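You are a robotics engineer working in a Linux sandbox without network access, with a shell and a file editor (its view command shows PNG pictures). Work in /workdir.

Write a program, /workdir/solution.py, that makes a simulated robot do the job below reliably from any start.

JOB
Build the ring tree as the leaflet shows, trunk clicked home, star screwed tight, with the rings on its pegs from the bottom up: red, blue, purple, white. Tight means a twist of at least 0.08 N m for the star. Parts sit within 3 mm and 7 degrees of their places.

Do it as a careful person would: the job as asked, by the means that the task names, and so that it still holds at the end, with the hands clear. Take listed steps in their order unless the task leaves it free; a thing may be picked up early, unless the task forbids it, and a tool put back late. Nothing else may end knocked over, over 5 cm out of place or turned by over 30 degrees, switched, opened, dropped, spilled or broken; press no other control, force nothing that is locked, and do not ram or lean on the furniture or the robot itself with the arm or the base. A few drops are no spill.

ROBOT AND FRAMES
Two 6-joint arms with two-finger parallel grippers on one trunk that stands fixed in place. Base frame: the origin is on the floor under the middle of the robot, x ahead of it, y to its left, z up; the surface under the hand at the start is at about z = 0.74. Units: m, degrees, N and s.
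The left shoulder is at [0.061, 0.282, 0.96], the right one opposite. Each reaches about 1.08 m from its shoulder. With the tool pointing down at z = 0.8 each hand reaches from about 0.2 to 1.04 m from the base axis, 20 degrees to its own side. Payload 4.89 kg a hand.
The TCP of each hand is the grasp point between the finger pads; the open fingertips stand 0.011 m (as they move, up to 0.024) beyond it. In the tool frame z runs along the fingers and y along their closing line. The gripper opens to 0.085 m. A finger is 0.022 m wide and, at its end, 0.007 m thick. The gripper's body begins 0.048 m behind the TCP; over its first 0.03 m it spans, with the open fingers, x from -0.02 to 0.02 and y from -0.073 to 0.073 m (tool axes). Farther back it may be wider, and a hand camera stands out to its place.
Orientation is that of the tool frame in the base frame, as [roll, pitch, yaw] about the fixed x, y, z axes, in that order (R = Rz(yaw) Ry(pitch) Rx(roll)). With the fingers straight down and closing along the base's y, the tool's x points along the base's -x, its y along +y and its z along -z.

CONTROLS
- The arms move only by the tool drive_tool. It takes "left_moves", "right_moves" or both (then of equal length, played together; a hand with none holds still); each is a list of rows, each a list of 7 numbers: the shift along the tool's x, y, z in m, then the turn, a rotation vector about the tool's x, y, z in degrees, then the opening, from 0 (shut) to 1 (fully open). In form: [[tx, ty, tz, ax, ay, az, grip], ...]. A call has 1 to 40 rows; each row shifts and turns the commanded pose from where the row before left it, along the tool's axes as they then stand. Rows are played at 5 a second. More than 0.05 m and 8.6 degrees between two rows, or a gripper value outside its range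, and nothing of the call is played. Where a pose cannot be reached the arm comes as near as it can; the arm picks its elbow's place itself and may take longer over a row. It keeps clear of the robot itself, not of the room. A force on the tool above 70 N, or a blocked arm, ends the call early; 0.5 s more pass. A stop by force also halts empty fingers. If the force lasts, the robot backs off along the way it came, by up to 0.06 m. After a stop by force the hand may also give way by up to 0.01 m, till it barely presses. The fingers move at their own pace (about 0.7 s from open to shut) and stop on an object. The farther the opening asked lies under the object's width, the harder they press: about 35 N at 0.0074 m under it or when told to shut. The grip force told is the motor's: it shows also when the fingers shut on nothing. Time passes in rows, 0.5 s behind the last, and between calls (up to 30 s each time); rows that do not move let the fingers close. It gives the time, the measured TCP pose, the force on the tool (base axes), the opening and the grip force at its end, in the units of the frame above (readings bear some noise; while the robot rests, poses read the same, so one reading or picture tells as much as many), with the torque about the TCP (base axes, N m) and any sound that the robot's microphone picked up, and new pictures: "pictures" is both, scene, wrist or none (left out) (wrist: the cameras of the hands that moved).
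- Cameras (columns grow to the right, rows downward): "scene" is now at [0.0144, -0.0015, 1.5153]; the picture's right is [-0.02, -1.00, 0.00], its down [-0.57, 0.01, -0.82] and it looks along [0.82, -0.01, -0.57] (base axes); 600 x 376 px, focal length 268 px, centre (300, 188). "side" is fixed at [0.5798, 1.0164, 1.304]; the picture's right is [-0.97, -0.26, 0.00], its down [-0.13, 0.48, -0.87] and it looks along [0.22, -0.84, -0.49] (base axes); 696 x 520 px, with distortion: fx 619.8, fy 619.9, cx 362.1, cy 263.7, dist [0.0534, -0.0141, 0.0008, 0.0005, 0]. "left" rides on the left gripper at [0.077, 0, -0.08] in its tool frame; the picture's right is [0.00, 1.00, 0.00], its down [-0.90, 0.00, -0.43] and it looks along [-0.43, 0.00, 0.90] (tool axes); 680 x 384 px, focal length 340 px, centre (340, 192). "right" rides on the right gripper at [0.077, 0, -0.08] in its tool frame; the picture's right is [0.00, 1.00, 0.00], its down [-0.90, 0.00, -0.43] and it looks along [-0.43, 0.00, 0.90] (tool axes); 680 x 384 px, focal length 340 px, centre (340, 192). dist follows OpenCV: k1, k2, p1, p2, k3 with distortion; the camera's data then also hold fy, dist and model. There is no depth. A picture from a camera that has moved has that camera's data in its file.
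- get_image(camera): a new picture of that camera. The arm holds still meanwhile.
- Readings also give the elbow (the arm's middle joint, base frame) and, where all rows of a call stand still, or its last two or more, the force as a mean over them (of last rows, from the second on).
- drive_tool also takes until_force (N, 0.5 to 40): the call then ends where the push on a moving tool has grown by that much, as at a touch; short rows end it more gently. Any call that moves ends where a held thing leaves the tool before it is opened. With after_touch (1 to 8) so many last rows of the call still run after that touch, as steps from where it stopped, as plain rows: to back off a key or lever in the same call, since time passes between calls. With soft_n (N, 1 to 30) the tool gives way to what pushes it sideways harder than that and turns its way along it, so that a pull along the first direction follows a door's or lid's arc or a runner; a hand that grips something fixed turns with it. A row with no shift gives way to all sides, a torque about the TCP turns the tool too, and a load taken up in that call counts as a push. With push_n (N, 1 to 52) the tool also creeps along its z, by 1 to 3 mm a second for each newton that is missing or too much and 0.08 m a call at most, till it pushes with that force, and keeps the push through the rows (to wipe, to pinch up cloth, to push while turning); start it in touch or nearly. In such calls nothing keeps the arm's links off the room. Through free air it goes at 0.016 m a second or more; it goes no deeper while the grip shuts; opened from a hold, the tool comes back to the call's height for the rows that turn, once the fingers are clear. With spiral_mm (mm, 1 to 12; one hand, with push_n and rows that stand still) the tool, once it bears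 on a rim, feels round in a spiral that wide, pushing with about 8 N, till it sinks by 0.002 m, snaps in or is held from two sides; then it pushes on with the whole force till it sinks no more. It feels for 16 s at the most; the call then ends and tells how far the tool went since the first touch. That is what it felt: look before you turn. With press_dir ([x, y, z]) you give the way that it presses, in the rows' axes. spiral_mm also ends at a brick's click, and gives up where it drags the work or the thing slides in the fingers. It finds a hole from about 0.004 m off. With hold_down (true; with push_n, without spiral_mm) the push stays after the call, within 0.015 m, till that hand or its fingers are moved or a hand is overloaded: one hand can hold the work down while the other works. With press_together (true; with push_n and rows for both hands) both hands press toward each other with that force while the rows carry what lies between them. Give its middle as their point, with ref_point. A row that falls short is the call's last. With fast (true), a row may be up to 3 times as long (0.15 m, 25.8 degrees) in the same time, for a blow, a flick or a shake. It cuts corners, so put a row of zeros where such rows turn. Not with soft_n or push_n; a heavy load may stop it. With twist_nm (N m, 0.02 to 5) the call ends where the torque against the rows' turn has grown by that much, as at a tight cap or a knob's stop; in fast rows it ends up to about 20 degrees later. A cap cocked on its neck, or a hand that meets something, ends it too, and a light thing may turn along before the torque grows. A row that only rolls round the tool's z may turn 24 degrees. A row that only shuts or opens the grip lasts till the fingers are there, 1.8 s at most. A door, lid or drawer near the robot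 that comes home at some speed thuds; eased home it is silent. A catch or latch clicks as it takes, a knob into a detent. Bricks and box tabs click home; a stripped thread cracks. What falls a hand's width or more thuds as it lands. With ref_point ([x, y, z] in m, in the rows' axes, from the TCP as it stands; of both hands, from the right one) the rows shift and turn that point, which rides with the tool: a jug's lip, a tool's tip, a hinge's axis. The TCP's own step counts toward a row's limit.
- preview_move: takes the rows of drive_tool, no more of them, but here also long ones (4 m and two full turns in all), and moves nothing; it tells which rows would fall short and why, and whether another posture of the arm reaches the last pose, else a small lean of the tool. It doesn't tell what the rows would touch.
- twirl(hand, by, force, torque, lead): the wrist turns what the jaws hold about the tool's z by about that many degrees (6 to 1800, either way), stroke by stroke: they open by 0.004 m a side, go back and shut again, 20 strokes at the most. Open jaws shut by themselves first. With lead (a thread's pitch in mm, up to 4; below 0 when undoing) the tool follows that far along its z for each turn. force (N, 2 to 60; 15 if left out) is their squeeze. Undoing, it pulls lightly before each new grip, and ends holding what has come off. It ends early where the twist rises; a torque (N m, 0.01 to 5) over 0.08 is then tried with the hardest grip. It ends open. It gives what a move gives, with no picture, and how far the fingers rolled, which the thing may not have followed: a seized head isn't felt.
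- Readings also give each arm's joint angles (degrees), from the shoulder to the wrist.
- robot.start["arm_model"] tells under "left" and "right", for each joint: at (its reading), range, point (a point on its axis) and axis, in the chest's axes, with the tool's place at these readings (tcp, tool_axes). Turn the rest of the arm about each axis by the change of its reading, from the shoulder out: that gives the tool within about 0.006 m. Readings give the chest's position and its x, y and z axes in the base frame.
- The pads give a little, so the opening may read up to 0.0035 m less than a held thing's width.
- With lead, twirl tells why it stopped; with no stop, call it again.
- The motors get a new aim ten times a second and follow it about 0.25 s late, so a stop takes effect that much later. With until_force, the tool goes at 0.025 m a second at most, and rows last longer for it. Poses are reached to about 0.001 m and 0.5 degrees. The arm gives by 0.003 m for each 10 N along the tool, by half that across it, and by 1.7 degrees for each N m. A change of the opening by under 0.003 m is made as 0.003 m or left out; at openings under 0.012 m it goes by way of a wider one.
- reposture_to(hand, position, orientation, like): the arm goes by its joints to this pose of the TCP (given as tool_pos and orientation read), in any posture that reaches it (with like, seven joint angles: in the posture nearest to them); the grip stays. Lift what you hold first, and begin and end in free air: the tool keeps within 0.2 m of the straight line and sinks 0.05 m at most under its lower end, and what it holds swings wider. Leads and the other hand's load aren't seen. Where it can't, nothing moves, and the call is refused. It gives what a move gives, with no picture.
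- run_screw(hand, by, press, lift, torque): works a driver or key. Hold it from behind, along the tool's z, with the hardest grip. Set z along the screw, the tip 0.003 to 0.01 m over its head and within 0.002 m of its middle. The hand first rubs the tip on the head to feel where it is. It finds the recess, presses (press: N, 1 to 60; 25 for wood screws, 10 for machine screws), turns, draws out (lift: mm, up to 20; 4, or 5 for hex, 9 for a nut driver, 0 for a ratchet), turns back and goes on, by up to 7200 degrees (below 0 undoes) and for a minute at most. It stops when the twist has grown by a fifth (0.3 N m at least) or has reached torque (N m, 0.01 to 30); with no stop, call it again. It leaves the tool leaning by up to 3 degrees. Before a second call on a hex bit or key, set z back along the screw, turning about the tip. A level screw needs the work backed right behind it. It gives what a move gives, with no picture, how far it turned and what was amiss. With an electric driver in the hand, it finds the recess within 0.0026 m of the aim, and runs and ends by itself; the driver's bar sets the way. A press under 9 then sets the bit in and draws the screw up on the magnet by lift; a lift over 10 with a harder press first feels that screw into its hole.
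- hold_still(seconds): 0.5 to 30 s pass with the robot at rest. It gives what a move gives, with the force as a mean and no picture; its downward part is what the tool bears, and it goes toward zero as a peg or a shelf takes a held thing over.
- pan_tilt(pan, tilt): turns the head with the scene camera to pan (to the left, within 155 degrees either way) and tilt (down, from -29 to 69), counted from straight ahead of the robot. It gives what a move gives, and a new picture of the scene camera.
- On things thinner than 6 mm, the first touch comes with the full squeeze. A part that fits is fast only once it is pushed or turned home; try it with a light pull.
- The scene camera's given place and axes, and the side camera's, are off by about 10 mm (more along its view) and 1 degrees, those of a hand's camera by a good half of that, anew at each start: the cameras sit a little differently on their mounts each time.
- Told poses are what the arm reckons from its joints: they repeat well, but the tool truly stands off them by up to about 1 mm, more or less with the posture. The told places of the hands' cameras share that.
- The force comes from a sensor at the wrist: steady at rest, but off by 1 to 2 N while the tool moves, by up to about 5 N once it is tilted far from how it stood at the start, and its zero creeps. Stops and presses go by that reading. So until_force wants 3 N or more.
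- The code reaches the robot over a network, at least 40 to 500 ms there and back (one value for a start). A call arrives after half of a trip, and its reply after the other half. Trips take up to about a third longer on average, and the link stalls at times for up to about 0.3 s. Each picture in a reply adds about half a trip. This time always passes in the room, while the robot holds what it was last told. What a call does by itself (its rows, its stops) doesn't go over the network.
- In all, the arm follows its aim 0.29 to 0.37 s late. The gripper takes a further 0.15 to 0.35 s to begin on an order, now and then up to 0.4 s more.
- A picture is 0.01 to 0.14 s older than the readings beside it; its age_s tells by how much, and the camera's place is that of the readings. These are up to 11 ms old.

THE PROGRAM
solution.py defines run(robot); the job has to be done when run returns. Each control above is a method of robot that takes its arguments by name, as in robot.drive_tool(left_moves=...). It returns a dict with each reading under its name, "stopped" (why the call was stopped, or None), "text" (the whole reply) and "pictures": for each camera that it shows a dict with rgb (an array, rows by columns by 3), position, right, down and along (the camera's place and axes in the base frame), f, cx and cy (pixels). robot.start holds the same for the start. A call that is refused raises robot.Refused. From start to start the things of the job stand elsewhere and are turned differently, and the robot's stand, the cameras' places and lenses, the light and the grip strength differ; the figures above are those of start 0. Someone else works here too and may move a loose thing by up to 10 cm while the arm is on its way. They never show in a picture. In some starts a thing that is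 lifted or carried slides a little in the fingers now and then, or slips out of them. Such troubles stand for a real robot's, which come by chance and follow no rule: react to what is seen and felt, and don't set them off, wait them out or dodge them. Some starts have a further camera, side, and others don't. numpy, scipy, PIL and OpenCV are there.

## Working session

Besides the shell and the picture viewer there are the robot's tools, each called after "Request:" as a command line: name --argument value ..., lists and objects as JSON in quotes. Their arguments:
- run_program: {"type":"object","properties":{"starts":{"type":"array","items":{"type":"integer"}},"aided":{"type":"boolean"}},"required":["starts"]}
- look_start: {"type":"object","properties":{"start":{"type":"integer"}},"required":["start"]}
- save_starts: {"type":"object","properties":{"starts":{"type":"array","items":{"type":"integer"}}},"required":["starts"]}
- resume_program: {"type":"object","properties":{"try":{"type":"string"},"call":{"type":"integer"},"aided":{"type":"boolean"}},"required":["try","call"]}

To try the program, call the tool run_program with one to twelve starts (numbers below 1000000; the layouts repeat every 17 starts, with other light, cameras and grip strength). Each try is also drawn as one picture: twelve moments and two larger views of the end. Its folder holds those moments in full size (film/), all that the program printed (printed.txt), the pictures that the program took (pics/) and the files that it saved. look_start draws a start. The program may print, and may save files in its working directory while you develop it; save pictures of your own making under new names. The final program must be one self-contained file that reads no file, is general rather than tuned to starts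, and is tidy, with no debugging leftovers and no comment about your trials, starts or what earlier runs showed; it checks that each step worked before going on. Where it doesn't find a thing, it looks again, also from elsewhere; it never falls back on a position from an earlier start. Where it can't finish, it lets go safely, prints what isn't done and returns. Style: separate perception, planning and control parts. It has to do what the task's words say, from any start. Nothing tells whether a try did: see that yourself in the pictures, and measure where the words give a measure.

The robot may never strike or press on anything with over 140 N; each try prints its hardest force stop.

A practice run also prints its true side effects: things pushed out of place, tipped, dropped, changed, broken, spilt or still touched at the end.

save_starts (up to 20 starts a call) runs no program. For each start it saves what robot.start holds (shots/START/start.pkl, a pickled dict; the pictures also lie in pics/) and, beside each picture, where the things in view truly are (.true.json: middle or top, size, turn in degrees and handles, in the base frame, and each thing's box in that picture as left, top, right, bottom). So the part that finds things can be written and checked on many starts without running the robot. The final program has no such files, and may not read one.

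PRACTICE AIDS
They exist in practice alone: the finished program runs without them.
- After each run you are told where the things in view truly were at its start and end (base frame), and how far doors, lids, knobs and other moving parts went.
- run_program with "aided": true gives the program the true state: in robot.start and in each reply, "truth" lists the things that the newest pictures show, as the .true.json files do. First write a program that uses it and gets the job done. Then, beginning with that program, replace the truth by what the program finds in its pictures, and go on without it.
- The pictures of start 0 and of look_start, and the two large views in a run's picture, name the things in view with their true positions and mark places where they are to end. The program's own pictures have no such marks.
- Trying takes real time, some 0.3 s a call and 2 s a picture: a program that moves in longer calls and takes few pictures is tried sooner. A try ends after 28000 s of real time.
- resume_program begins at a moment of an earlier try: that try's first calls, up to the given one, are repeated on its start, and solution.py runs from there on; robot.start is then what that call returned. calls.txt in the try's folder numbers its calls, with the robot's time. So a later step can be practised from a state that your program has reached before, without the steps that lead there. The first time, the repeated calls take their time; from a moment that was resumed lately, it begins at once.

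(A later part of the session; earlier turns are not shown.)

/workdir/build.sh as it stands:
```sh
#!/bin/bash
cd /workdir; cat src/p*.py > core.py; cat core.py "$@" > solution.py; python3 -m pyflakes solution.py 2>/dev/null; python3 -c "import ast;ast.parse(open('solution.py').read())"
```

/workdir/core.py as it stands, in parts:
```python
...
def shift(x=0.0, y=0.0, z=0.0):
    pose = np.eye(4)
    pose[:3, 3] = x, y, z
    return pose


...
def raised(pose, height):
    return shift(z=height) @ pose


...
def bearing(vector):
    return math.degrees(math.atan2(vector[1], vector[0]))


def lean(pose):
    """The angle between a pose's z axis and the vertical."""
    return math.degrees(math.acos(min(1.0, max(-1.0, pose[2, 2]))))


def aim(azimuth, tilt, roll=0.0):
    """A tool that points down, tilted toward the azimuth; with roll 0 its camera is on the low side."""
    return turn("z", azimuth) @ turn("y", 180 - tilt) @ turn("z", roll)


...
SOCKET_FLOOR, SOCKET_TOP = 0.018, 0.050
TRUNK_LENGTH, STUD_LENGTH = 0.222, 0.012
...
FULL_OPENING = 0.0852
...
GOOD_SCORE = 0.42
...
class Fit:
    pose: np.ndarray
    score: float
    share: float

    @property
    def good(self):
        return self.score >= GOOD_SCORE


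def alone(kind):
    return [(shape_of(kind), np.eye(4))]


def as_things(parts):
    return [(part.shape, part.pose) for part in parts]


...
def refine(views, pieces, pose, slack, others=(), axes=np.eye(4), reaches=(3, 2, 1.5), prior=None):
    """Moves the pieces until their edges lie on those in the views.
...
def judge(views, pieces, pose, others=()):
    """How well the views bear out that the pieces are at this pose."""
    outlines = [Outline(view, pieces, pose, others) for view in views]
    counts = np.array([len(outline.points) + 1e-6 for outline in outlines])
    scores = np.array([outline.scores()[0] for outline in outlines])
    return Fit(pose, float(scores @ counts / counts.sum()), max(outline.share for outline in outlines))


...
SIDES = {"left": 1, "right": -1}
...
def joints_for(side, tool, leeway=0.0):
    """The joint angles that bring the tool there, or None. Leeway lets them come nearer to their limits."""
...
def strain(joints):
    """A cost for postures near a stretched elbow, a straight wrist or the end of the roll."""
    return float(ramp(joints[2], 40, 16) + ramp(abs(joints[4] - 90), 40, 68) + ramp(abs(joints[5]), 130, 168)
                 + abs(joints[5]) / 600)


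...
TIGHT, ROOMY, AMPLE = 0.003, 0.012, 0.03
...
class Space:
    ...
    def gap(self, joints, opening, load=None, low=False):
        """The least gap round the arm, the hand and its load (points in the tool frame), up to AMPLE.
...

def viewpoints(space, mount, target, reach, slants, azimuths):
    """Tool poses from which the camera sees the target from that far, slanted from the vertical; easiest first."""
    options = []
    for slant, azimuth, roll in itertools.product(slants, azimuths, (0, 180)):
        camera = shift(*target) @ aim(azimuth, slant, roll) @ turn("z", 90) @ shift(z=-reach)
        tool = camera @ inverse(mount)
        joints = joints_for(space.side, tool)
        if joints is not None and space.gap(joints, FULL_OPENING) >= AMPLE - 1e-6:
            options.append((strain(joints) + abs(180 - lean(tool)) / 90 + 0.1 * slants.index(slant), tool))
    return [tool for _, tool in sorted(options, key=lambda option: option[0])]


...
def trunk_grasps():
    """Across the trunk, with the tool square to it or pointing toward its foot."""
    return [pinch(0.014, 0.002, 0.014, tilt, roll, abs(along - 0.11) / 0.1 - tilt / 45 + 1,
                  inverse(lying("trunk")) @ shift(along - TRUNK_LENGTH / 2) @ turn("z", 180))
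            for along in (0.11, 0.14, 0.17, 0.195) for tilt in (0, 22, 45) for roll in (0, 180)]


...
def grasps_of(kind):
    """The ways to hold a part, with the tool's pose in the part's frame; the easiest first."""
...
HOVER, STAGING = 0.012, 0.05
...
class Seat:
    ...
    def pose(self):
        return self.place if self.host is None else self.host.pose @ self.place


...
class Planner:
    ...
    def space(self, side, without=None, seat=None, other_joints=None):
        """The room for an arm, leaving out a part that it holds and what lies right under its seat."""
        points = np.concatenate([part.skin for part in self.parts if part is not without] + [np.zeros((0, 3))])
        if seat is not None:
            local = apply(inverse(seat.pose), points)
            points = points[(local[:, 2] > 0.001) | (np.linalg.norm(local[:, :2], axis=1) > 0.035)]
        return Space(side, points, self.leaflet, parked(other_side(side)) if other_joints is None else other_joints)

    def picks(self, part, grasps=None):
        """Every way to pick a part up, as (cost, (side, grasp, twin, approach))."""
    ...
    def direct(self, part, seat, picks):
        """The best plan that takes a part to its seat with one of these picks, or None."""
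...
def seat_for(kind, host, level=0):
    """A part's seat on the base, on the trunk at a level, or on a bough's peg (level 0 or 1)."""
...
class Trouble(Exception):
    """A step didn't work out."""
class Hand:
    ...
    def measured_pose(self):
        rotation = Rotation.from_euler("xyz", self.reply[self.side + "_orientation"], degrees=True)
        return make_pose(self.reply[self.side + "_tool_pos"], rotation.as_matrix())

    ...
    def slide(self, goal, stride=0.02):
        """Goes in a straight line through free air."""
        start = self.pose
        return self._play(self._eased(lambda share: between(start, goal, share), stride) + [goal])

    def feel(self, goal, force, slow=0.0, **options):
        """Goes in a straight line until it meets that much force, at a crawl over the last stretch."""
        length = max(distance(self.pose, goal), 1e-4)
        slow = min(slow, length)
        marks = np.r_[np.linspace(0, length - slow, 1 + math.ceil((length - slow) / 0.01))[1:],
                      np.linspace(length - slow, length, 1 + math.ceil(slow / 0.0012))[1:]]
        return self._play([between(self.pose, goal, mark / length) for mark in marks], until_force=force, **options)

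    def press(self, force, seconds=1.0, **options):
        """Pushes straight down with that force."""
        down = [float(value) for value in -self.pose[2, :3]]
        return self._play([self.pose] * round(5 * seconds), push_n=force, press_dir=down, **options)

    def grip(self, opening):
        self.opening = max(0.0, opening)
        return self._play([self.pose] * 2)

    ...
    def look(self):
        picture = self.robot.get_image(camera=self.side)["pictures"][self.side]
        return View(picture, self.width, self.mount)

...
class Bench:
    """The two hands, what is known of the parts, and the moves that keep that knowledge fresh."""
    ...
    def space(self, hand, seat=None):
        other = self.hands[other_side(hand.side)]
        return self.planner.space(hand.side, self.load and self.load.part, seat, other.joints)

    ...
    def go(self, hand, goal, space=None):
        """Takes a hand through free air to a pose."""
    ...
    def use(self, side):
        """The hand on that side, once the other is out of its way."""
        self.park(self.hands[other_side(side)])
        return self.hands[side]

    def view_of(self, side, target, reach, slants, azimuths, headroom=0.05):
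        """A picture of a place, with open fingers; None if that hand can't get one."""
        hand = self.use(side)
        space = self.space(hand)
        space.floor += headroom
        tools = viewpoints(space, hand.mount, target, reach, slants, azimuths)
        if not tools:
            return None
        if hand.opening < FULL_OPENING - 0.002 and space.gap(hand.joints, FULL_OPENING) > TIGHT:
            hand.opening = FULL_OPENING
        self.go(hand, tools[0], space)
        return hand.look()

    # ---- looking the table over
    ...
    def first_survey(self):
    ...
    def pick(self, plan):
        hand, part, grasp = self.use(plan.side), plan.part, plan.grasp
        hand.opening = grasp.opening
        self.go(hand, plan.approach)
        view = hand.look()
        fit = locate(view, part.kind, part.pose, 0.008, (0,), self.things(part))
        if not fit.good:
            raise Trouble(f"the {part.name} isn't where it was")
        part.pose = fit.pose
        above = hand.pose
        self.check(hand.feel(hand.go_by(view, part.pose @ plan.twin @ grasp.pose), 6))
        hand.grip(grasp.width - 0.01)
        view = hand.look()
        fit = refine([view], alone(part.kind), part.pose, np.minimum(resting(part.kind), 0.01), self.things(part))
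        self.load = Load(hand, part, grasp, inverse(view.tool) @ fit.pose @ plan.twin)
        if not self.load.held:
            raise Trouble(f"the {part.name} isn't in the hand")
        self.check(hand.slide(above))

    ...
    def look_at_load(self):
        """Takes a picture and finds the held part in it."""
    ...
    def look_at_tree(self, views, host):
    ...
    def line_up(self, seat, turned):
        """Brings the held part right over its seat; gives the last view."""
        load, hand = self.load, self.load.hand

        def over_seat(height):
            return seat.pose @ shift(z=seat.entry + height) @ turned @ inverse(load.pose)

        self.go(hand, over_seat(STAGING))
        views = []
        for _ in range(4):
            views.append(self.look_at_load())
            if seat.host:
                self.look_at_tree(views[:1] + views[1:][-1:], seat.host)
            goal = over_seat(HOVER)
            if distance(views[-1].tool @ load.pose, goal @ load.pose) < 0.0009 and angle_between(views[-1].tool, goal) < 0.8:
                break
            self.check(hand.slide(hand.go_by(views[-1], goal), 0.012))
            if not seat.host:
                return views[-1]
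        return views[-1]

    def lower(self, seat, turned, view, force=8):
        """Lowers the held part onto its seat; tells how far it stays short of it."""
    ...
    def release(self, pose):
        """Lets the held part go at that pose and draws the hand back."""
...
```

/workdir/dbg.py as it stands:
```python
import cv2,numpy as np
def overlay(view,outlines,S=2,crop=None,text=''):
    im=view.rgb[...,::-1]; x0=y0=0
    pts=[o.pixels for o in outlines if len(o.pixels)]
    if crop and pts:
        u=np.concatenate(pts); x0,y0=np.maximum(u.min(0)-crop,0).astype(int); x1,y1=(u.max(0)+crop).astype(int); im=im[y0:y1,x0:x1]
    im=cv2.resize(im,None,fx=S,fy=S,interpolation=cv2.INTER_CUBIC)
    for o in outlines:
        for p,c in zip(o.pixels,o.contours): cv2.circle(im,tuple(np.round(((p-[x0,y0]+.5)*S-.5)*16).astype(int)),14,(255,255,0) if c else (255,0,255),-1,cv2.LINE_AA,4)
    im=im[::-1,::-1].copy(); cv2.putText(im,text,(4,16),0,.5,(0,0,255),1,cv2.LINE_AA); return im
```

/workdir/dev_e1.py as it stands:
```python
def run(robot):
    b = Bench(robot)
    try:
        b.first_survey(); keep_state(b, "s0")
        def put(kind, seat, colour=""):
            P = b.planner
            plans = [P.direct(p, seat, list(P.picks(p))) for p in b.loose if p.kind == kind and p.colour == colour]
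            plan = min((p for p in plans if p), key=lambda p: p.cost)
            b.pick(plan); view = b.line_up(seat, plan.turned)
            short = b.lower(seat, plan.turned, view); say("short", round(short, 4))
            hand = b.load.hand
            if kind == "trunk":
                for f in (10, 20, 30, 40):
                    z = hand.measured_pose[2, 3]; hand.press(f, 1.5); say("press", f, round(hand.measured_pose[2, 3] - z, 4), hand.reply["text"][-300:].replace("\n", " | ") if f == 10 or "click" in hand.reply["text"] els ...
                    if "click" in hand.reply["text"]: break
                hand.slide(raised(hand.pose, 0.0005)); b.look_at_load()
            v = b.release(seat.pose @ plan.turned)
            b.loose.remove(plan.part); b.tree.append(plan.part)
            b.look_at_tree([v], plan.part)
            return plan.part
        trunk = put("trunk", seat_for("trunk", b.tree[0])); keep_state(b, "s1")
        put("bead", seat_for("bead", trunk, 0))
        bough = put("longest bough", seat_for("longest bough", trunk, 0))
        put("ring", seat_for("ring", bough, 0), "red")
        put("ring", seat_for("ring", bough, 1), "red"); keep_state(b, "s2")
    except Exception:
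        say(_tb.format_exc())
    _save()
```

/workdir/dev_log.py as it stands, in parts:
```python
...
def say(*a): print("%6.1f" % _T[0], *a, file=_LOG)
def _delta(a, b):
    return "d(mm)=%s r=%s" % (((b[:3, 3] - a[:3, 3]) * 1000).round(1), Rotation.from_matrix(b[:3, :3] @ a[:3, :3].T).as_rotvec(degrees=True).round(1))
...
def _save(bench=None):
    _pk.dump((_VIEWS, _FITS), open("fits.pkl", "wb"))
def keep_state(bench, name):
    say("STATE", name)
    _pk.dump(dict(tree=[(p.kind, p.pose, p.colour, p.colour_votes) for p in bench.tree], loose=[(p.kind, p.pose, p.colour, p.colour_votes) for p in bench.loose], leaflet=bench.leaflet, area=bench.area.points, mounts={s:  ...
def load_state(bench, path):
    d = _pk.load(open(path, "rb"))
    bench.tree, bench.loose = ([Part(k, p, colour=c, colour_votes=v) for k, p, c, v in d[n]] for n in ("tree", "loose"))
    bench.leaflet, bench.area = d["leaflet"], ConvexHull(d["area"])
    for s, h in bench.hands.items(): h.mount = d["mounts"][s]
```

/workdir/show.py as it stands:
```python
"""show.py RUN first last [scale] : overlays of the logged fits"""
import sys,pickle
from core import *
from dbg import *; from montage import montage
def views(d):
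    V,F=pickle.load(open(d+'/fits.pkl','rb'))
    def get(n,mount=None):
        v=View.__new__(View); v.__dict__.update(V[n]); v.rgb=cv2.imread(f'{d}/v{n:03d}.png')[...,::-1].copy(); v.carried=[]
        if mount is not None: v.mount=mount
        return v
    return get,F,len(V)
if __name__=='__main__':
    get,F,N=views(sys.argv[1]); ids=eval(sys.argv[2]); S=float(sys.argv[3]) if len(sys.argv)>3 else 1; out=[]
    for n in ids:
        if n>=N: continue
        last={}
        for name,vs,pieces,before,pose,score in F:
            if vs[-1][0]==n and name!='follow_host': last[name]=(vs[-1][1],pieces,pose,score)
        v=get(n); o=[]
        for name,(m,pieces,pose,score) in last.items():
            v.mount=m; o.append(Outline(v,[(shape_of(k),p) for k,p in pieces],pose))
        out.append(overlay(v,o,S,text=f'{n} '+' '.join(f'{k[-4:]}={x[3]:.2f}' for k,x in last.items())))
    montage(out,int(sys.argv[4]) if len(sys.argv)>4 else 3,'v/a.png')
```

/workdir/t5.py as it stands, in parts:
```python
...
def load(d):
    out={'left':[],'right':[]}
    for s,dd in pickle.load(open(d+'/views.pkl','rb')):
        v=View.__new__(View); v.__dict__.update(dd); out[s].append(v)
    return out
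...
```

View /workdir/v/a.png

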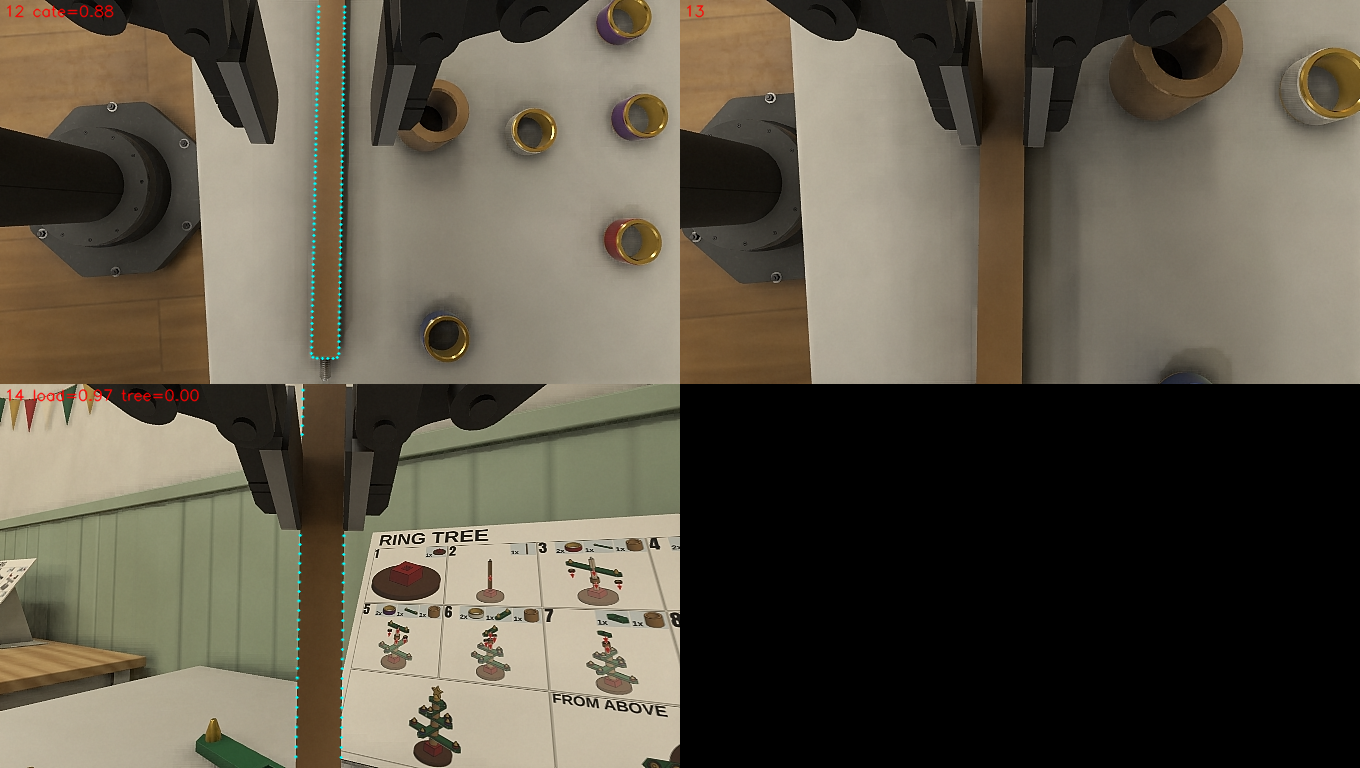

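View /workdir/runs/009_start1/film.png

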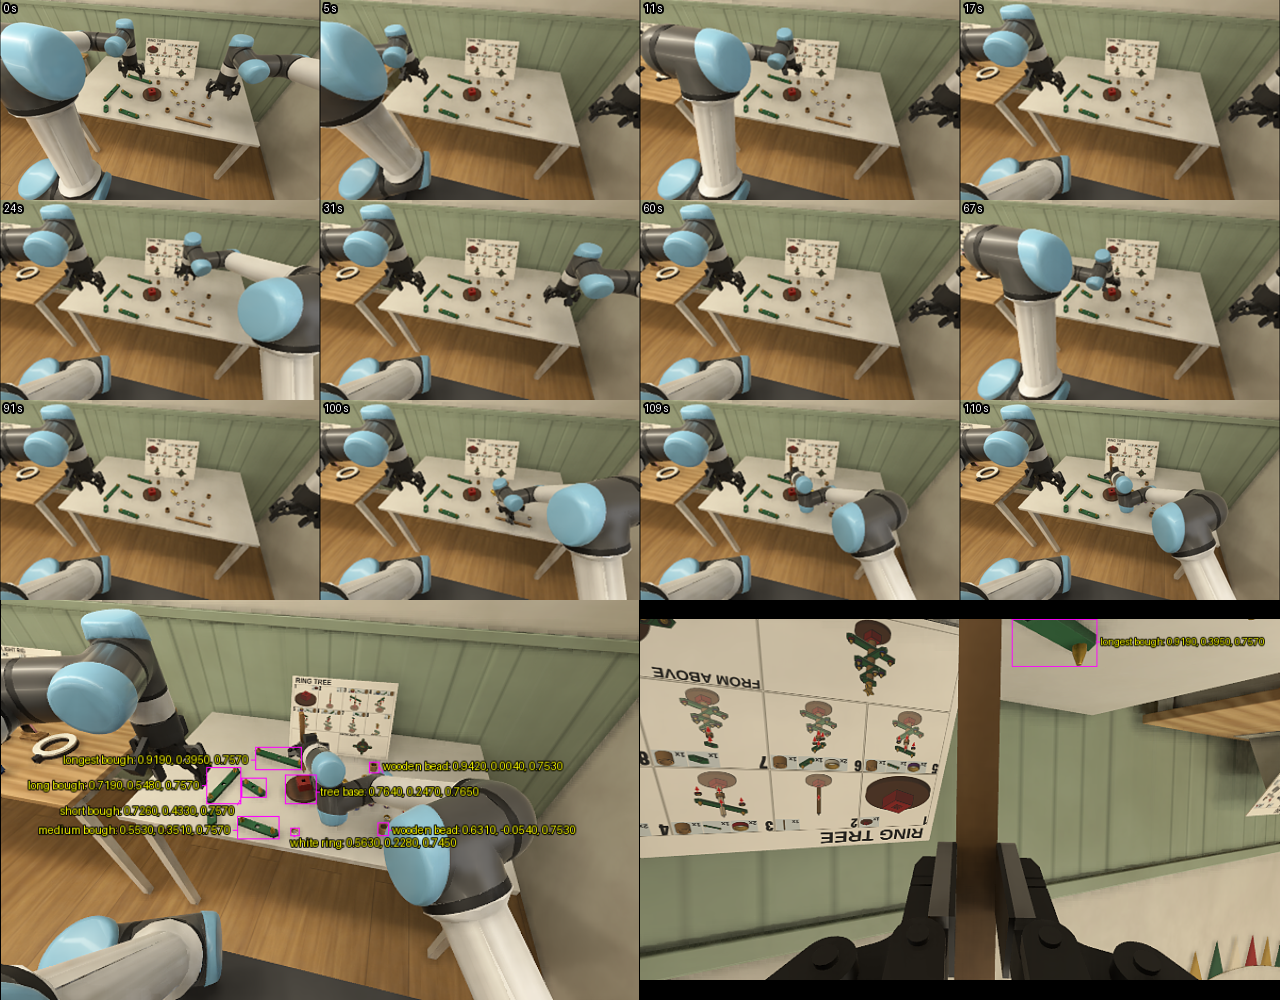

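```bash
cd /workdir; python3 - <<'E'
p='src/p2_perception.py'; s=open(p).read()
s=s.replace('''    share: float

    @property
    def good(self):
        return self.score >= GOOD_SCORE
''','''    share: float
    edges: int = 0

    @property
    def good(self):
        return self.score >= GOOD_SCORE
''')
s=s.replace("max(outline.share for outline in outlines))\n","max(outline.share for outline in outlines),\n               int(counts.max()))\n")
open(p,'w').write(s)
p='src/p3_planning.py'; s=open(p).read()
s=s.replace("def viewpoints(space, mount, target, reach, slants, azimuths):","def viewpoints(space, mount, target, reach, slants, azimuths, load=None):")
s=s.replace("space.gap(joints, FULL_OPENING) >= AMPLE - 1e-6","space.gap(joints, FULL_OPENING, load) >= AMPLE - 1e-6")
open(p,'w').write(s)
p='src/p4_grasps.py'; s=open(p).read()
s=s.replace("abs(along - 0.11) / 0.1 - tilt / 45 + 1,","abs(along - 0.09) / 0.1 - tilt / 36 + 1 - roll / 450,")
s=s.replace("for along in (0.11, 0.14, 0.17, 0.195)","for along in (0.09, 0.115, 0.14, 0.17, 0.195)")
open(p,'w').write(s)
p='src/p6_job.py'; s=open(p).read()
s=s.replace('''        tools = viewpoints(space, hand.mount, target, reach, slants, azimuths)
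        if not tools:
            return None
        if hand.opening < FULL_OPENING - 0.002 and space.gap(hand.joints, FULL_OPENING) > TIGHT:
            hand.opening = FULL_OPENING
        self.go(hand, tools[0], space)
        return hand.look()
''','''        tools = viewpoints(space, hand.mount, target, reach, slants, azimuths, self.load and self.load.points)
        if not tools:
            return None
        if not self.load and space.gap(hand.joints, FULL_OPENING) > TIGHT:
            hand.opening = FULL_OPENING
        self.go(hand, tools[0], space)
        return self.look_at_load() if self.load else hand.look()
''')
s=s.replace('''        if not fit.good:
            raise Trouble("the tree isn't where it was")
''','''        if fit.edges < 30:
            return
        if not fit.good:
            raise Trouble("the tree isn't where it was")
''')
s=s.replace('''        self.go(hand, over_seat(STAGING))
        views = []
''','''        if load.part.kind == "trunk":
            facing = bearing(over_seat(0)[:3, 2])
            view = self.view_of(hand.side, seat.host.middle, 0.26, [45, 35, 55], [facing, facing - 25, facing + 25], 0)
            self.look_at_tree([view], seat.host)
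        self.go(hand, over_seat(STAGING))
        views = []
''')
open(p,'w').write(s)
p='dev_e1.py'; s=open(p).read()
s=s.replace('''b.first_survey(); keep_state(b, "s0")''','''load_state(b, "/workdir/runs/009_start1/s0.pkl")''')
open(p,'w').write(s)
E
./build.sh dev_log.py dev_e1.py; sed -n 20,30p runs/009_start1/calls.txt
python3 - <<'E'
from core import *
for g in grasps_of('trunk'): print(round(g.cost,2), round(180-lean(g.pose)), 'low' if g.pose[2,0]<=1e-6 else 'high', g.pose[:3,3].round(3))
E
```

```text
20 49.2 s get_image
21 51.7 s drive_tool
22 51.9 s get_image
23 60.1 s drive_tool
24 64.5 s drive_tool
25 64.7 s get_image
26 67.4 s drive_tool
27 67.6 s get_image
28 91.0 s drive_tool
29 95.5 s drive_tool
30 95.8 s get_image
0.3 45 low [-0.02 -0.    0.1 ]
0.55 45 low [-0.02  -0.     0.125]
0.56 68 low [-0.022 -0.     0.096]
0.75 45 high [-0.02  -0.     0.125]
0.76 68 high [-0.022 -0.     0.096]
0.8 90 low [-0.019 -0.     0.09 ]
0.8 45 low [-0.02 -0.    0.15]
0.81 68 low [-0.022 -0.     0.121]
1.0 90 high [-0.019 -0.     0.09 ]
1.0 45 high [-0.02 -0.    0.15]
1.01 68 high [-0.022 -0.     0.121]
1.05 90 low [-0.019 -0.     0.115]
1.06 68 low [-0.022 -0.     0.146]
1.1 45 low [-0.02 -0.    0.18]
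1.25 90 high [-0.019 -0.     0.115]
1.26 68 high [-0.022 -0.     0.146]
1.3 90 low [-0.019 -0.     0.14 ]
1.3 45 high [-0.02 -0.    0.18]
1.35 45 low [-0.02  -0.     0.205]
1.36 68 low [-0.022 -0.     0.176]
1.5 90 high [-0.019 -0.     0.14 ]
1.55 45 high [-0.02  -0.     0.205]
1.56 68 high [-0.022 -0.     0.176]
1.6 90 low [-0.019 -0.     0.17 ]
1.61 68 low [-0.022 -0.     0.201]
1.8 90 high [-0.019 -0.     0.17 ]
1.81 68 high [-0.022 -0.     0.201]
1.85 90 low [-0.019 -0.     0.195]
2.05 90 high [-0.019 -0.     0.195]
```

Request:
resume_program --try "009_start1" --call 27

```text
start 1: the program ran to its end; ended at 116 s after 23 calls; force stops 0; side effects: none; picture: runs/010_start1/film.png
truly, at the start (base frame, m): tree base middle [0.764, 0.247, 0.765], turned 28.0 degrees; wooden bead middle [0.631, -0.054, 0.753], turned 154.0 degrees; longest bough middle [0.919, 0.395, 0.757], turned 77.0 degrees; red ring middle [0.881, 0.032, 0.745], turned -42.0 degrees; red ring middle [0.737, -0.129, 0.745], turned 146.0 degrees; wooden bead middle [0.905, 0.23, 0.753], turned -74.0 degrees; long bough middle [0.719, 0.548, 0.757], turned -9.0 degrees; blue ring middle [0.63, -0.171, 0.745], turned 123.0 degrees; blue ring middle [0.716, 0.044, 0.745], turned 167.0 degrees; wooden bead middle [0.942, 0.004, 0.753], turned 174.0 degrees; medium bough middle [0.553, 0.351, 0.757], turned -101.0 degrees; purple ring middle [0.747, -0.005, 0.745], turned 109.0 degrees; purple ring middle [0.749, -0.061, 0.745], turned -1.0 degrees; wooden bead middle [0.632, 0.106, 0.753], turned 52.0 degrees; short bough middle [0.726, 0.433, 0.757], turned 64.0 degrees; white ring middle [0.563, 0.228, 0.745], turned -35.0 degrees
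truly, at the end (base frame, m): tree base middle [0.764, 0.247, 0.765], turned 28.0 degrees; wooden bead middle [0.631, -0.054, 0.753], turned 154.0 degrees; longest bough middle [0.919, 0.395, 0.757], turned 77.0 degrees; red ring middle [0.881, 0.032, 0.745], turned -42.0 degrees; red ring middle [0.737, -0.129, 0.745], turned 146.0 degrees; wooden bead middle [0.905, 0.23, 0.753], turned -74.0 degrees; long bough middle [0.719, 0.548, 0.757], turned -9.0 degrees; blue ring middle [0.63, -0.171, 0.745], turned 123.0 degrees; blue ring middle [0.716, 0.044, 0.745], turned 167.0 degrees; wooden bead middle [0.942, 0.004, 0.753], turned 174.0 degrees; medium bough middle [0.553, 0.351, 0.757], turned -101.0 degrees; purple ring middle [0.747, -0.005, 0.745], turned 109.0 degrees; purple ring middle [0.749, -0.061, 0.745], turned -1.0 degrees; wooden bead middle [0.632, 0.106, 0.753], turned 52.0 degrees; short bough middle [0.726, 0.433, 0.757], turned 64.0 degrees; white ring middle [0.563, 0.228, 0.745], turned -35.0 degrees
```

```bash
cd /workdir; cat runs/010_start1/log.txt; python3 show.py runs/010_start1 "range(0,9)" 0.66 3
```

```text
   0.0 PICK trunk [ 0.576 -0.059] right tilt 68 cam low at [-0.022 -0.     0.096] cost 0.7 to base
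  77.8    locate trunk v [0] score 0.87 share 0.64 d(mm)=[-0.   0.   0.1] r=[-0.   0.   0.1]
  82.0    play r 8 {'until_force': 6} stop: None off [1.2 0.5 0.1] F [0.1 0.7 0.5] w 0.032 
  83.8    play r 2 {} stop: None off [1.2 0.6 0.2] F [-0.1  0.3  0.3] w 0.014 
  90.5    follow_load trunk v [2] score 0.59 share 0.30 d(mm)=[-0.2 -0.1  0.3] r=[-0.   0.1 -0. ]
  90.5    follow_tree base v [2] score 0.76 share 0.58 d(mm)=[-0.7 -0.5  0.7] r=[ 0. -0.  0.]
  93.9    follow_load trunk v [3] score 0.97 share 0.31 d(mm)=[0.3 0.3 0. ] r=[0.1 0.  0. ]
  93.9    follow_tree base v [3] score 0.00 share 0.00 d(mm)=[0. 0. 0.] r=[0. 0. 0.]
  96.5    follow_load trunk v [4] score 0.90 share 0.31 d(mm)=[ 0.  0. -0.] r=[-0.   0.1 -0. ]
  96.5    follow_tree base v [3, 4] score 0.00 share 0.00 d(mm)=[0. 0. 0.] r=[0. 0. 0.]
  99.6    play r 9 {'until_force': 8} stop: stopped in row 5 (right hand): the force on the tool changed by as much as was asked; the commanded pose now lies on the row's line, as far along as the tool got off [ 2.1 -0.4 16. ] F [ 0.6 -0.5 -2.9] w 0.014 {'stopped in row 5 (right hand)': "the force on the tool changed by as much as was asked; the commanded pose now lies on the row's line, as far along as the tool got"}
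  99.6 short 0.015
 102.0    play r 8 {'push_n': 10} stop: None off [-0.4 -0.3 -0.3] F [ 1.4 -1.1  9.5] w 0.014 
 102.0 press 10 -0.0003 ngles: [38.0, 67.5, 0.0, 64.2, 200.4, 99.2, 3.6] | right_elbow: [0.3651, -0.1731, 1.1222] | right joints allow a turn about the tool's z of: [170.0, -170.0] | chest position: [-0.0003, -0.0003, 0.96] | chest axes: [[1.0, 0.0, 0.0003], [0.0, 1.0, 0.0001], [-0.0003, -0.0001, 1.0]] | head pan, tilt: [11.8, 45.8]
 104.4    play r 8 {'push_n': 20} stop: None off [-0.1  0.1 -4.6] F [ 0.9 -1.2 16.5] w 0.014 
 104.4 press 20 -0.0046 
 106.9    play r 8 {'push_n': 30} stop: the arm fell short off [  0.   -0.3 -24.1] F [ 0.7 -1.7 16.9] w 0.014 
 106.9 press 30 -0.0241 
 109.2    play r 8 {'push_n': 40} stop: stopped in row 8 (right hand): the arm was blocked (forearm on something outside); the commanded pose is now the measured one off [  0.1   0.7 -23.5] F [-5.5 -5.1 -2.1] w 0.014 {'hardest press of base, trunk or arm so far': '74 N', 'stops so far': 1, 'stopped in row 8 (right hand)': 'the arm was blocked (forearm on something outside); the commanded pose is now the measured one'}
 109.2 press 40 -0.0235 
 110.8    play r 4 {} stop: None off [ 0.   0.1 -0.6] F [ 0.8 -0.8 -3.6] w 0.014 {'hardest press of base, trunk or arm so far': '74 N', 'stops so far': 1}
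 110.8    follow_load trunk v [5] score 0.67 share 0.07 d(mm)=[-8.4 -4.7  0.9] r=[-3.2  5.7  0. ]
 113.1    play r 2 {} stop: None off [ 0.   0.1 -0.6] F [ 0.8 -0.7 -3.2] w 0.032 {'hardest press of base, trunk or arm so far': '74 N', 'stops so far': 1}
 115.3    play r 7 {} stop: None off [ 0.5  0.1 -0.4] F [ 1.  -0.2 -3.7] w 0.032 {'hardest press of base, trunk or arm so far': '74 N', 'stops so far': 1}
 115.3    follow_tree base v [6] score 0.38 share 0.21 d(mm)=[ 0.2 -1.1  0.4] r=[0.  0.  0.4]
 115.3 Traceback (most recent call last):
  File "solution.py", line 1712, in run
    trunk = put("trunk", seat_for("trunk", b.tree[0])); keep_state(b, "s1")
  File "solution.py", line 1710, in put
    b.look_at_tree([v], plan.part)
    ~~~~~~~~~~~~~~^^^^^^^^^^^^^^^^
  File "solution.py", line 1579, in look_at_tree
    raise Trouble("the tree isn't where it was")
<run_path>.Trouble: the tree isn't where it was
```

View /workdir/v/a.png

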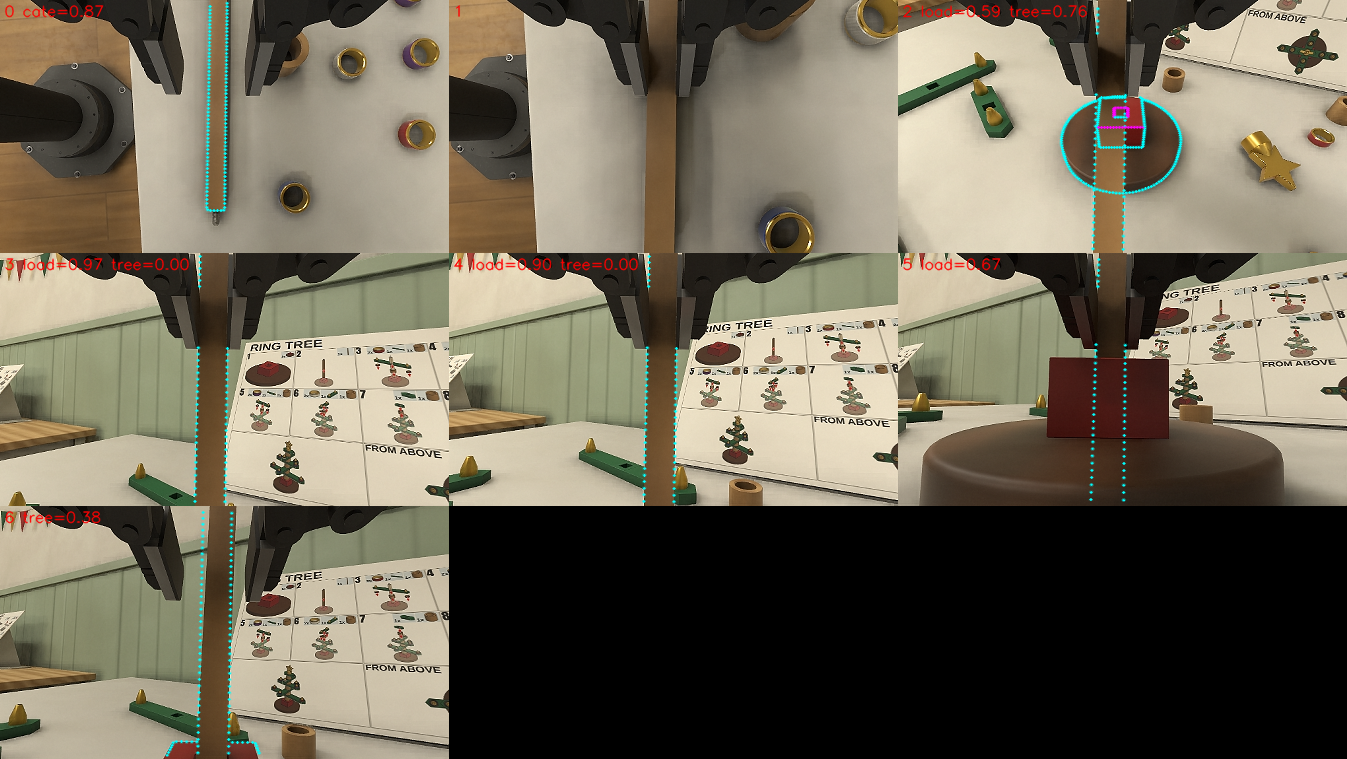

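```bash
cd /workdir
cat > dev_e1.py <<'E'

def run(robot):
    b = Bench(robot)
    try:
        load_state(b, "/workdir/runs/009_start1/s0.pkl")
        def put(kind, seat, colour=""):
            P = b.planner
            plans = [P.direct(p, seat, list(P.picks(p))) for p in b.loose if p.kind == kind and p.colour == colour]
            plan = min((p for p in plans if p), key=lambda p: p.cost)
            b.pick(plan); view = b.line_up(seat, plan.turned)
            short = b.lower(seat, plan.turned, view); say("short", round(short, 4))
            hand = b.load.hand
            v = b.release(raised(seat.pose @ plan.turned, short if kind == "trunk" else 0))
            b.loose.remove(plan.part); b.tree.append(plan.part)
            if kind != "trunk": b.look_at_tree([v], plan.part)
            return plan.part
        trunk = put("trunk", seat_for("trunk", b.tree[0])); keep_state(b, "s1")
        top = trunk.pose @ shift(z=TRUNK_LENGTH + STUD_LENGTH)
        opts = [(strain(j), side, t) for side in SIDES for a in range(0, 360, 15) for t in [shift(*top[:3, 3]) @ shift(z=0.0245 + 0.03) @ aim(a, 0)] for j in [joints_for(side, t)] if j is not None]
        _, side, tool = min(opts, key=lambda o: o[0])
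        hand = b.use(side); b.go(hand, tool); hand.grip(0)
        v = hand.look(); b.look_at_tree([v], b.tree[0])
        fit = refine([v], alone("trunk"), trunk.pose, np.array([0.0005, 0.0005, 0.01, 0.005, 0.005, 0.01]), as_things(b.tree[:1])); say("trunk", fit.score, _delta(trunk.pose, fit.pose))
        hand.feel(raised(tool, -0.05), 4, 0.03); say("tip z", hand.measured_pose[2, 3] - 0.0245 - 0.74)
        for f in (10, 20, 30, 40, 50):
            z = hand.measured_pose[2, 3]; hand.press(f, 2); say("press", f, round(hand.measured_pose[2, 3] - z, 4), "tip z", hand.measured_pose[2, 3] - 0.0245 - 0.74)
            if "click" in hand.reply["text"]: say(hand.reply["text"]); break
        hand.slide(raised(hand.pose, 0.01)); hand.feel(raised(hand.pose, -0.02), 3, 0.02); say("tip z", hand.measured_pose[2, 3] - 0.0245 - 0.74)
        hand.slide(tool); v = hand.look()
        trunk.pose = b.tree[0].pose @ shift(z=SOCKET_FLOOR)
        b.look_at_tree([v], trunk)
        keep_state(b, "s2")
        put("bead", seat_for("bead", trunk, 0))
        bough = put("longest bough", seat_for("longest bough", trunk, 0))
        put("ring", seat_for("ring", bough, 0), "red")
        put("ring", seat_for("ring", bough, 1), "red"); keep_state(b, "s3")
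    except Exception:
        say(_tb.format_exc())
    _save()
E
./build.sh dev_log.py dev_e1.py
```

```text
(no output)
```

Request:
resume_program --try "009_start1" --call 27

```text
start 1: the program ran to its end; ended at 165 s after 41 calls; force stops 0; side effects: rt bead3 is still touched; picture: runs/011_start1/film.png
truly, at the start (base frame, m): tree base middle [0.764, 0.247, 0.765], turned 28.0 degrees; wooden bead middle [0.631, -0.054, 0.753], turned 154.0 degrees; longest bough middle [0.919, 0.395, 0.757], turned 77.0 degrees; red ring middle [0.881, 0.032, 0.745], turned -42.0 degrees; red ring middle [0.737, -0.129, 0.745], turned 146.0 degrees; wooden bead middle [0.905, 0.23, 0.753], turned -74.0 degrees; long bough middle [0.719, 0.548, 0.757], turned -9.0 degrees; blue ring middle [0.63, -0.171, 0.745], turned 123.0 degrees; blue ring middle [0.716, 0.044, 0.745], turned 167.0 degrees; wooden bead middle [0.942, 0.004, 0.753], turned 174.0 degrees; medium bough middle [0.553, 0.351, 0.757], turned -101.0 degrees; purple ring middle [0.747, -0.005, 0.745], turned 109.0 degrees; purple ring middle [0.749, -0.061, 0.745], turned -1.0 degrees; wooden bead middle [0.632, 0.106, 0.753], turned 52.0 degrees; short bough middle [0.726, 0.433, 0.757], turned 64.0 degrees; white ring middle [0.563, 0.228, 0.745], turned -35.0 degrees
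truly, at the end (base frame, m): tree base middle [0.764, 0.247, 0.765], turned 28.0 degrees; wooden bead middle [0.631, -0.054, 0.753], turned 154.0 degrees; longest bough middle [0.919, 0.395, 0.757], turned 77.0 degrees; red ring middle [0.881, 0.032, 0.745], turned -42.0 degrees; red ring middle [0.737, -0.129, 0.745], turned 146.0 degrees; wooden bead middle [0.905, 0.23, 0.753], turned -74.0 degrees; long bough middle [0.719, 0.548, 0.757], turned -9.0 degrees; blue ring middle [0.63, -0.171, 0.745], turned 123.0 degrees; blue ring middle [0.716, 0.044, 0.745], turned 167.0 degrees; wooden bead middle [0.942, 0.004, 0.753], turned 174.0 degrees; medium bough middle [0.553, 0.351, 0.757], turned -101.0 degrees; purple ring middle [0.747, -0.005, 0.745], turned 109.0 degrees; purple ring middle [0.749, -0.061, 0.745], turned -1.0 degrees; wooden bead middle [0.77, 0.25, 1.019], turned 71.0 degrees; short bough middle [0.726, 0.433, 0.757], turned 64.0 degrees; white ring middle [0.563, 0.228, 0.745], turned -35.0 degrees
```

```bash
cd /workdir; cut -c1-260 runs/011_start1/log.txt; python3 show.py runs/011_start1 "range(5,14)" 0.66 3
```

```text
   0.0 PICK trunk [ 0.576 -0.059] right tilt 68 cam low at [-0.022 -0.     0.096] cost 0.7 to base
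  78.2    locate trunk v [0] score 0.86 share 0.63 d(mm)=[0.2 0.1 0.1] r=[-0.   0.   0.1]
  82.4    play r 8 {'until_force': 6} stop: None off [1.4 1.  1.3] F [0.2 0.9 0.2] w 0.032 
  84.2    play r 2 {} stop: None off [1.3 1.1 1.3] F [0.2 0.9 0.4] w 0.014 
  90.9    follow_load trunk v [2] score 0.56 share 0.30 d(mm)=[-0.8 -0.5  1.1] r=[-0.9  1.5  0.1]
  90.9    follow_tree base v [2] score 0.78 share 0.58 d(mm)=[-0.6 -0.4  0.6] r=[ 0.  -0.   0.1]
  94.7    follow_load trunk v [3] score 0.97 share 0.30 d(mm)=[0.5 0.3 0. ] r=[ 0.2 -0.3 -0. ]
  94.7    follow_tree base v [3] score 0.00 share 0.00 d(mm)=[0. 0. 0.] r=[0. 0. 0.]
  97.2    follow_load trunk v [4] score 0.91 share 0.30 d(mm)=[ 0.  0. -0.] r=[ 0.1 -0.1  0. ]
  97.2    follow_tree base v [3, 4] score 0.00 share 0.00 d(mm)=[0. 0. 0.] r=[0. 0. 0.]
  99.6    play r 9 {'until_force': 8} stop: stopped in row 3 (right hand): the force on the tool changed by as much as was asked; the commanded pose now lies on the row's line, as far along as the tool got off [ 3.2 -0.6 31.9] F [ 1.3 -0.9 -3.9] w 0.014 {'stop
  99.6 short 0.0309
 101.5    play r 2 {} stop: None off [-0.2  0.1  0.1] F [ 0.8 -0.5 -3.1] w 0.032 
 103.7 STATE s1
 117.1    play l 2 {} stop: None off [-0.7 -1.9 -0.8] F [-0.3  0.7  0.5] w 0.0 
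 117.1    follow_tree base v [6] score 0.71 share 1.00 d(mm)=[ 0.9  0.2 -0.2] r=[0. 0. 0.]
 117.1 trunk 0.500360668105567 d(mm)=[-0.3  0.1 -0.2] r=[0.1 0.1 0. ]
 124.4    play l 28 {'until_force': 4} stop: None off [-0.2 -1.9 -0.9] F [-0.4 -0.2  0.2] w 0.0 
 124.4 tip z 0.26290000000000013
 127.2    play l 10 {'push_n': 10} stop: None off [ -0.3  -2.6 -11.5] F [-0.5 -0.3  9.9] w 0.0 
 127.2 press 10 -0.0106 tip z 0.25229999999999997
 130.1    play l 10 {'push_n': 20} stop: None off [0.5 0.4 0. ] F [-0.4 -0.5 18.8] w 0.0 
 130.1 press 20 0.0 tip z 0.25229999999999997
 132.9    play l 10 {'push_n': 30} stop: None off [-0.1 -0.3 -0.1] F [-0.7 -0.5 30. ] w 0.0 
 132.9 press 30 -0.0001 tip z 0.2522
 135.7    play l 10 {'push_n': 40} stop: None off [0.5 0.  0.1] F [-0.7 -0.7 39.6] w 0.0 
 135.7 press 40 0.0001 tip z 0.25229999999999997
 138.5    play l 10 {'push_n': 50} stop: None off [-0.3 -0.1 -0.1] F [-1.  -0.8 50.6] w 0.0 
 138.5 press 50 -0.0001 tip z 0.2522
 141.8    play l 18 {'until_force': 3} stop: stopped in row 4 (left hand): the force on the tool changed by as much as was asked; the commanded pose now lies on the row's line, as far along as the tool got off [ 0.2  0.4 10.3] F [-0.2  0.   4.4] w 0.0 {'stoppe
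 141.8 tip z 0.25249999999999995
 143.8    follow_tree base v [7] score 0.69 share 1.00 d(mm)=[ 0.1  0.2 -0.2] r=[-0. -0.  0.]
 143.8    follow_host trunk v [7] score 0.46 share 0.86 d(mm)=[-0.2 -0.1  0. ] r=[-0.2  0.1  0. ]
 143.8 STATE s2
 143.8 PICK bead [0.632 0.106] left tilt 40 cam low at [-0.008  0.     0.031] cost 0.7 to trunk
 149.6    locate bead v [8] score 0.85 share 1.00 d(mm)=[ 0.7 -0.4  0.1] r=[-0. -0. -0.]
 153.7    play l 8 {'until_force': 6} stop: None off [-2.8 -0.5  0.5] F [-3.  -1.2 -0.5] w 0.05 
 155.4    play l 2 {} stop: None off [-2.9 -0.4  0.6] F [-2.8 -0.9 -0.4] w 0.032 
 162.2    follow_load bead v [10] score 0.67 share 0.89 d(mm)=[ 4.6 -0.4 -1.4] r=[-0.1 -1.9  0. ]
 162.2    follow_tree base v [10] score 0.49 share 0.17 d(mm)=[10.3  1.7  0.3] r=[-0.   0.   0.2]
 162.2    follow_host trunk v [10] score 0.49 share 0.38 d(mm)=[-0.  -0.2  0.1] r=[-0.1  0.   0. ]
 164.8    follow_load bead v [11] score 0.73 share 0.89 d(mm)=[-1.6  0.2  0.7] r=[-0.   0.1  0. ]
 164.8    follow_tree base v [10, 11] score 0.41 share 0.22 d(mm)=[-0.4 -0.4  0.2] r=[-0.  -0.   0.3]
 164.8 Traceback (most recent call last):
  File "solution.py", line 1723, in run
    put("bead", seat_for("bead", trunk, 0))
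    ~~~^^^^^^^^^^^^^^^^^^^^^^^^^^^^^^^^^^^^
  File "solution.py", line 1700, in put
    b.pick(plan); view = b.line_up(seat, plan.turned)
                         ~~~~~~~~~^^^^^^^^^^^^^^^^^^^
  File "solution.py", line 1602, in line_up
    self.look_at_tree(views[:1] + views[1:][-1:], seat.host)
    ~~~~~~~~~~~~~~~~~^^^^^^^^^^^^^^^^^^^^^^^^^^^^^^^^^^^^^^^
  File "solution.py", line 1579, in look_at_tree
    raise Trouble("the tree isn't where it was")
<run_path>.Trouble: the tree isn't where it was
```

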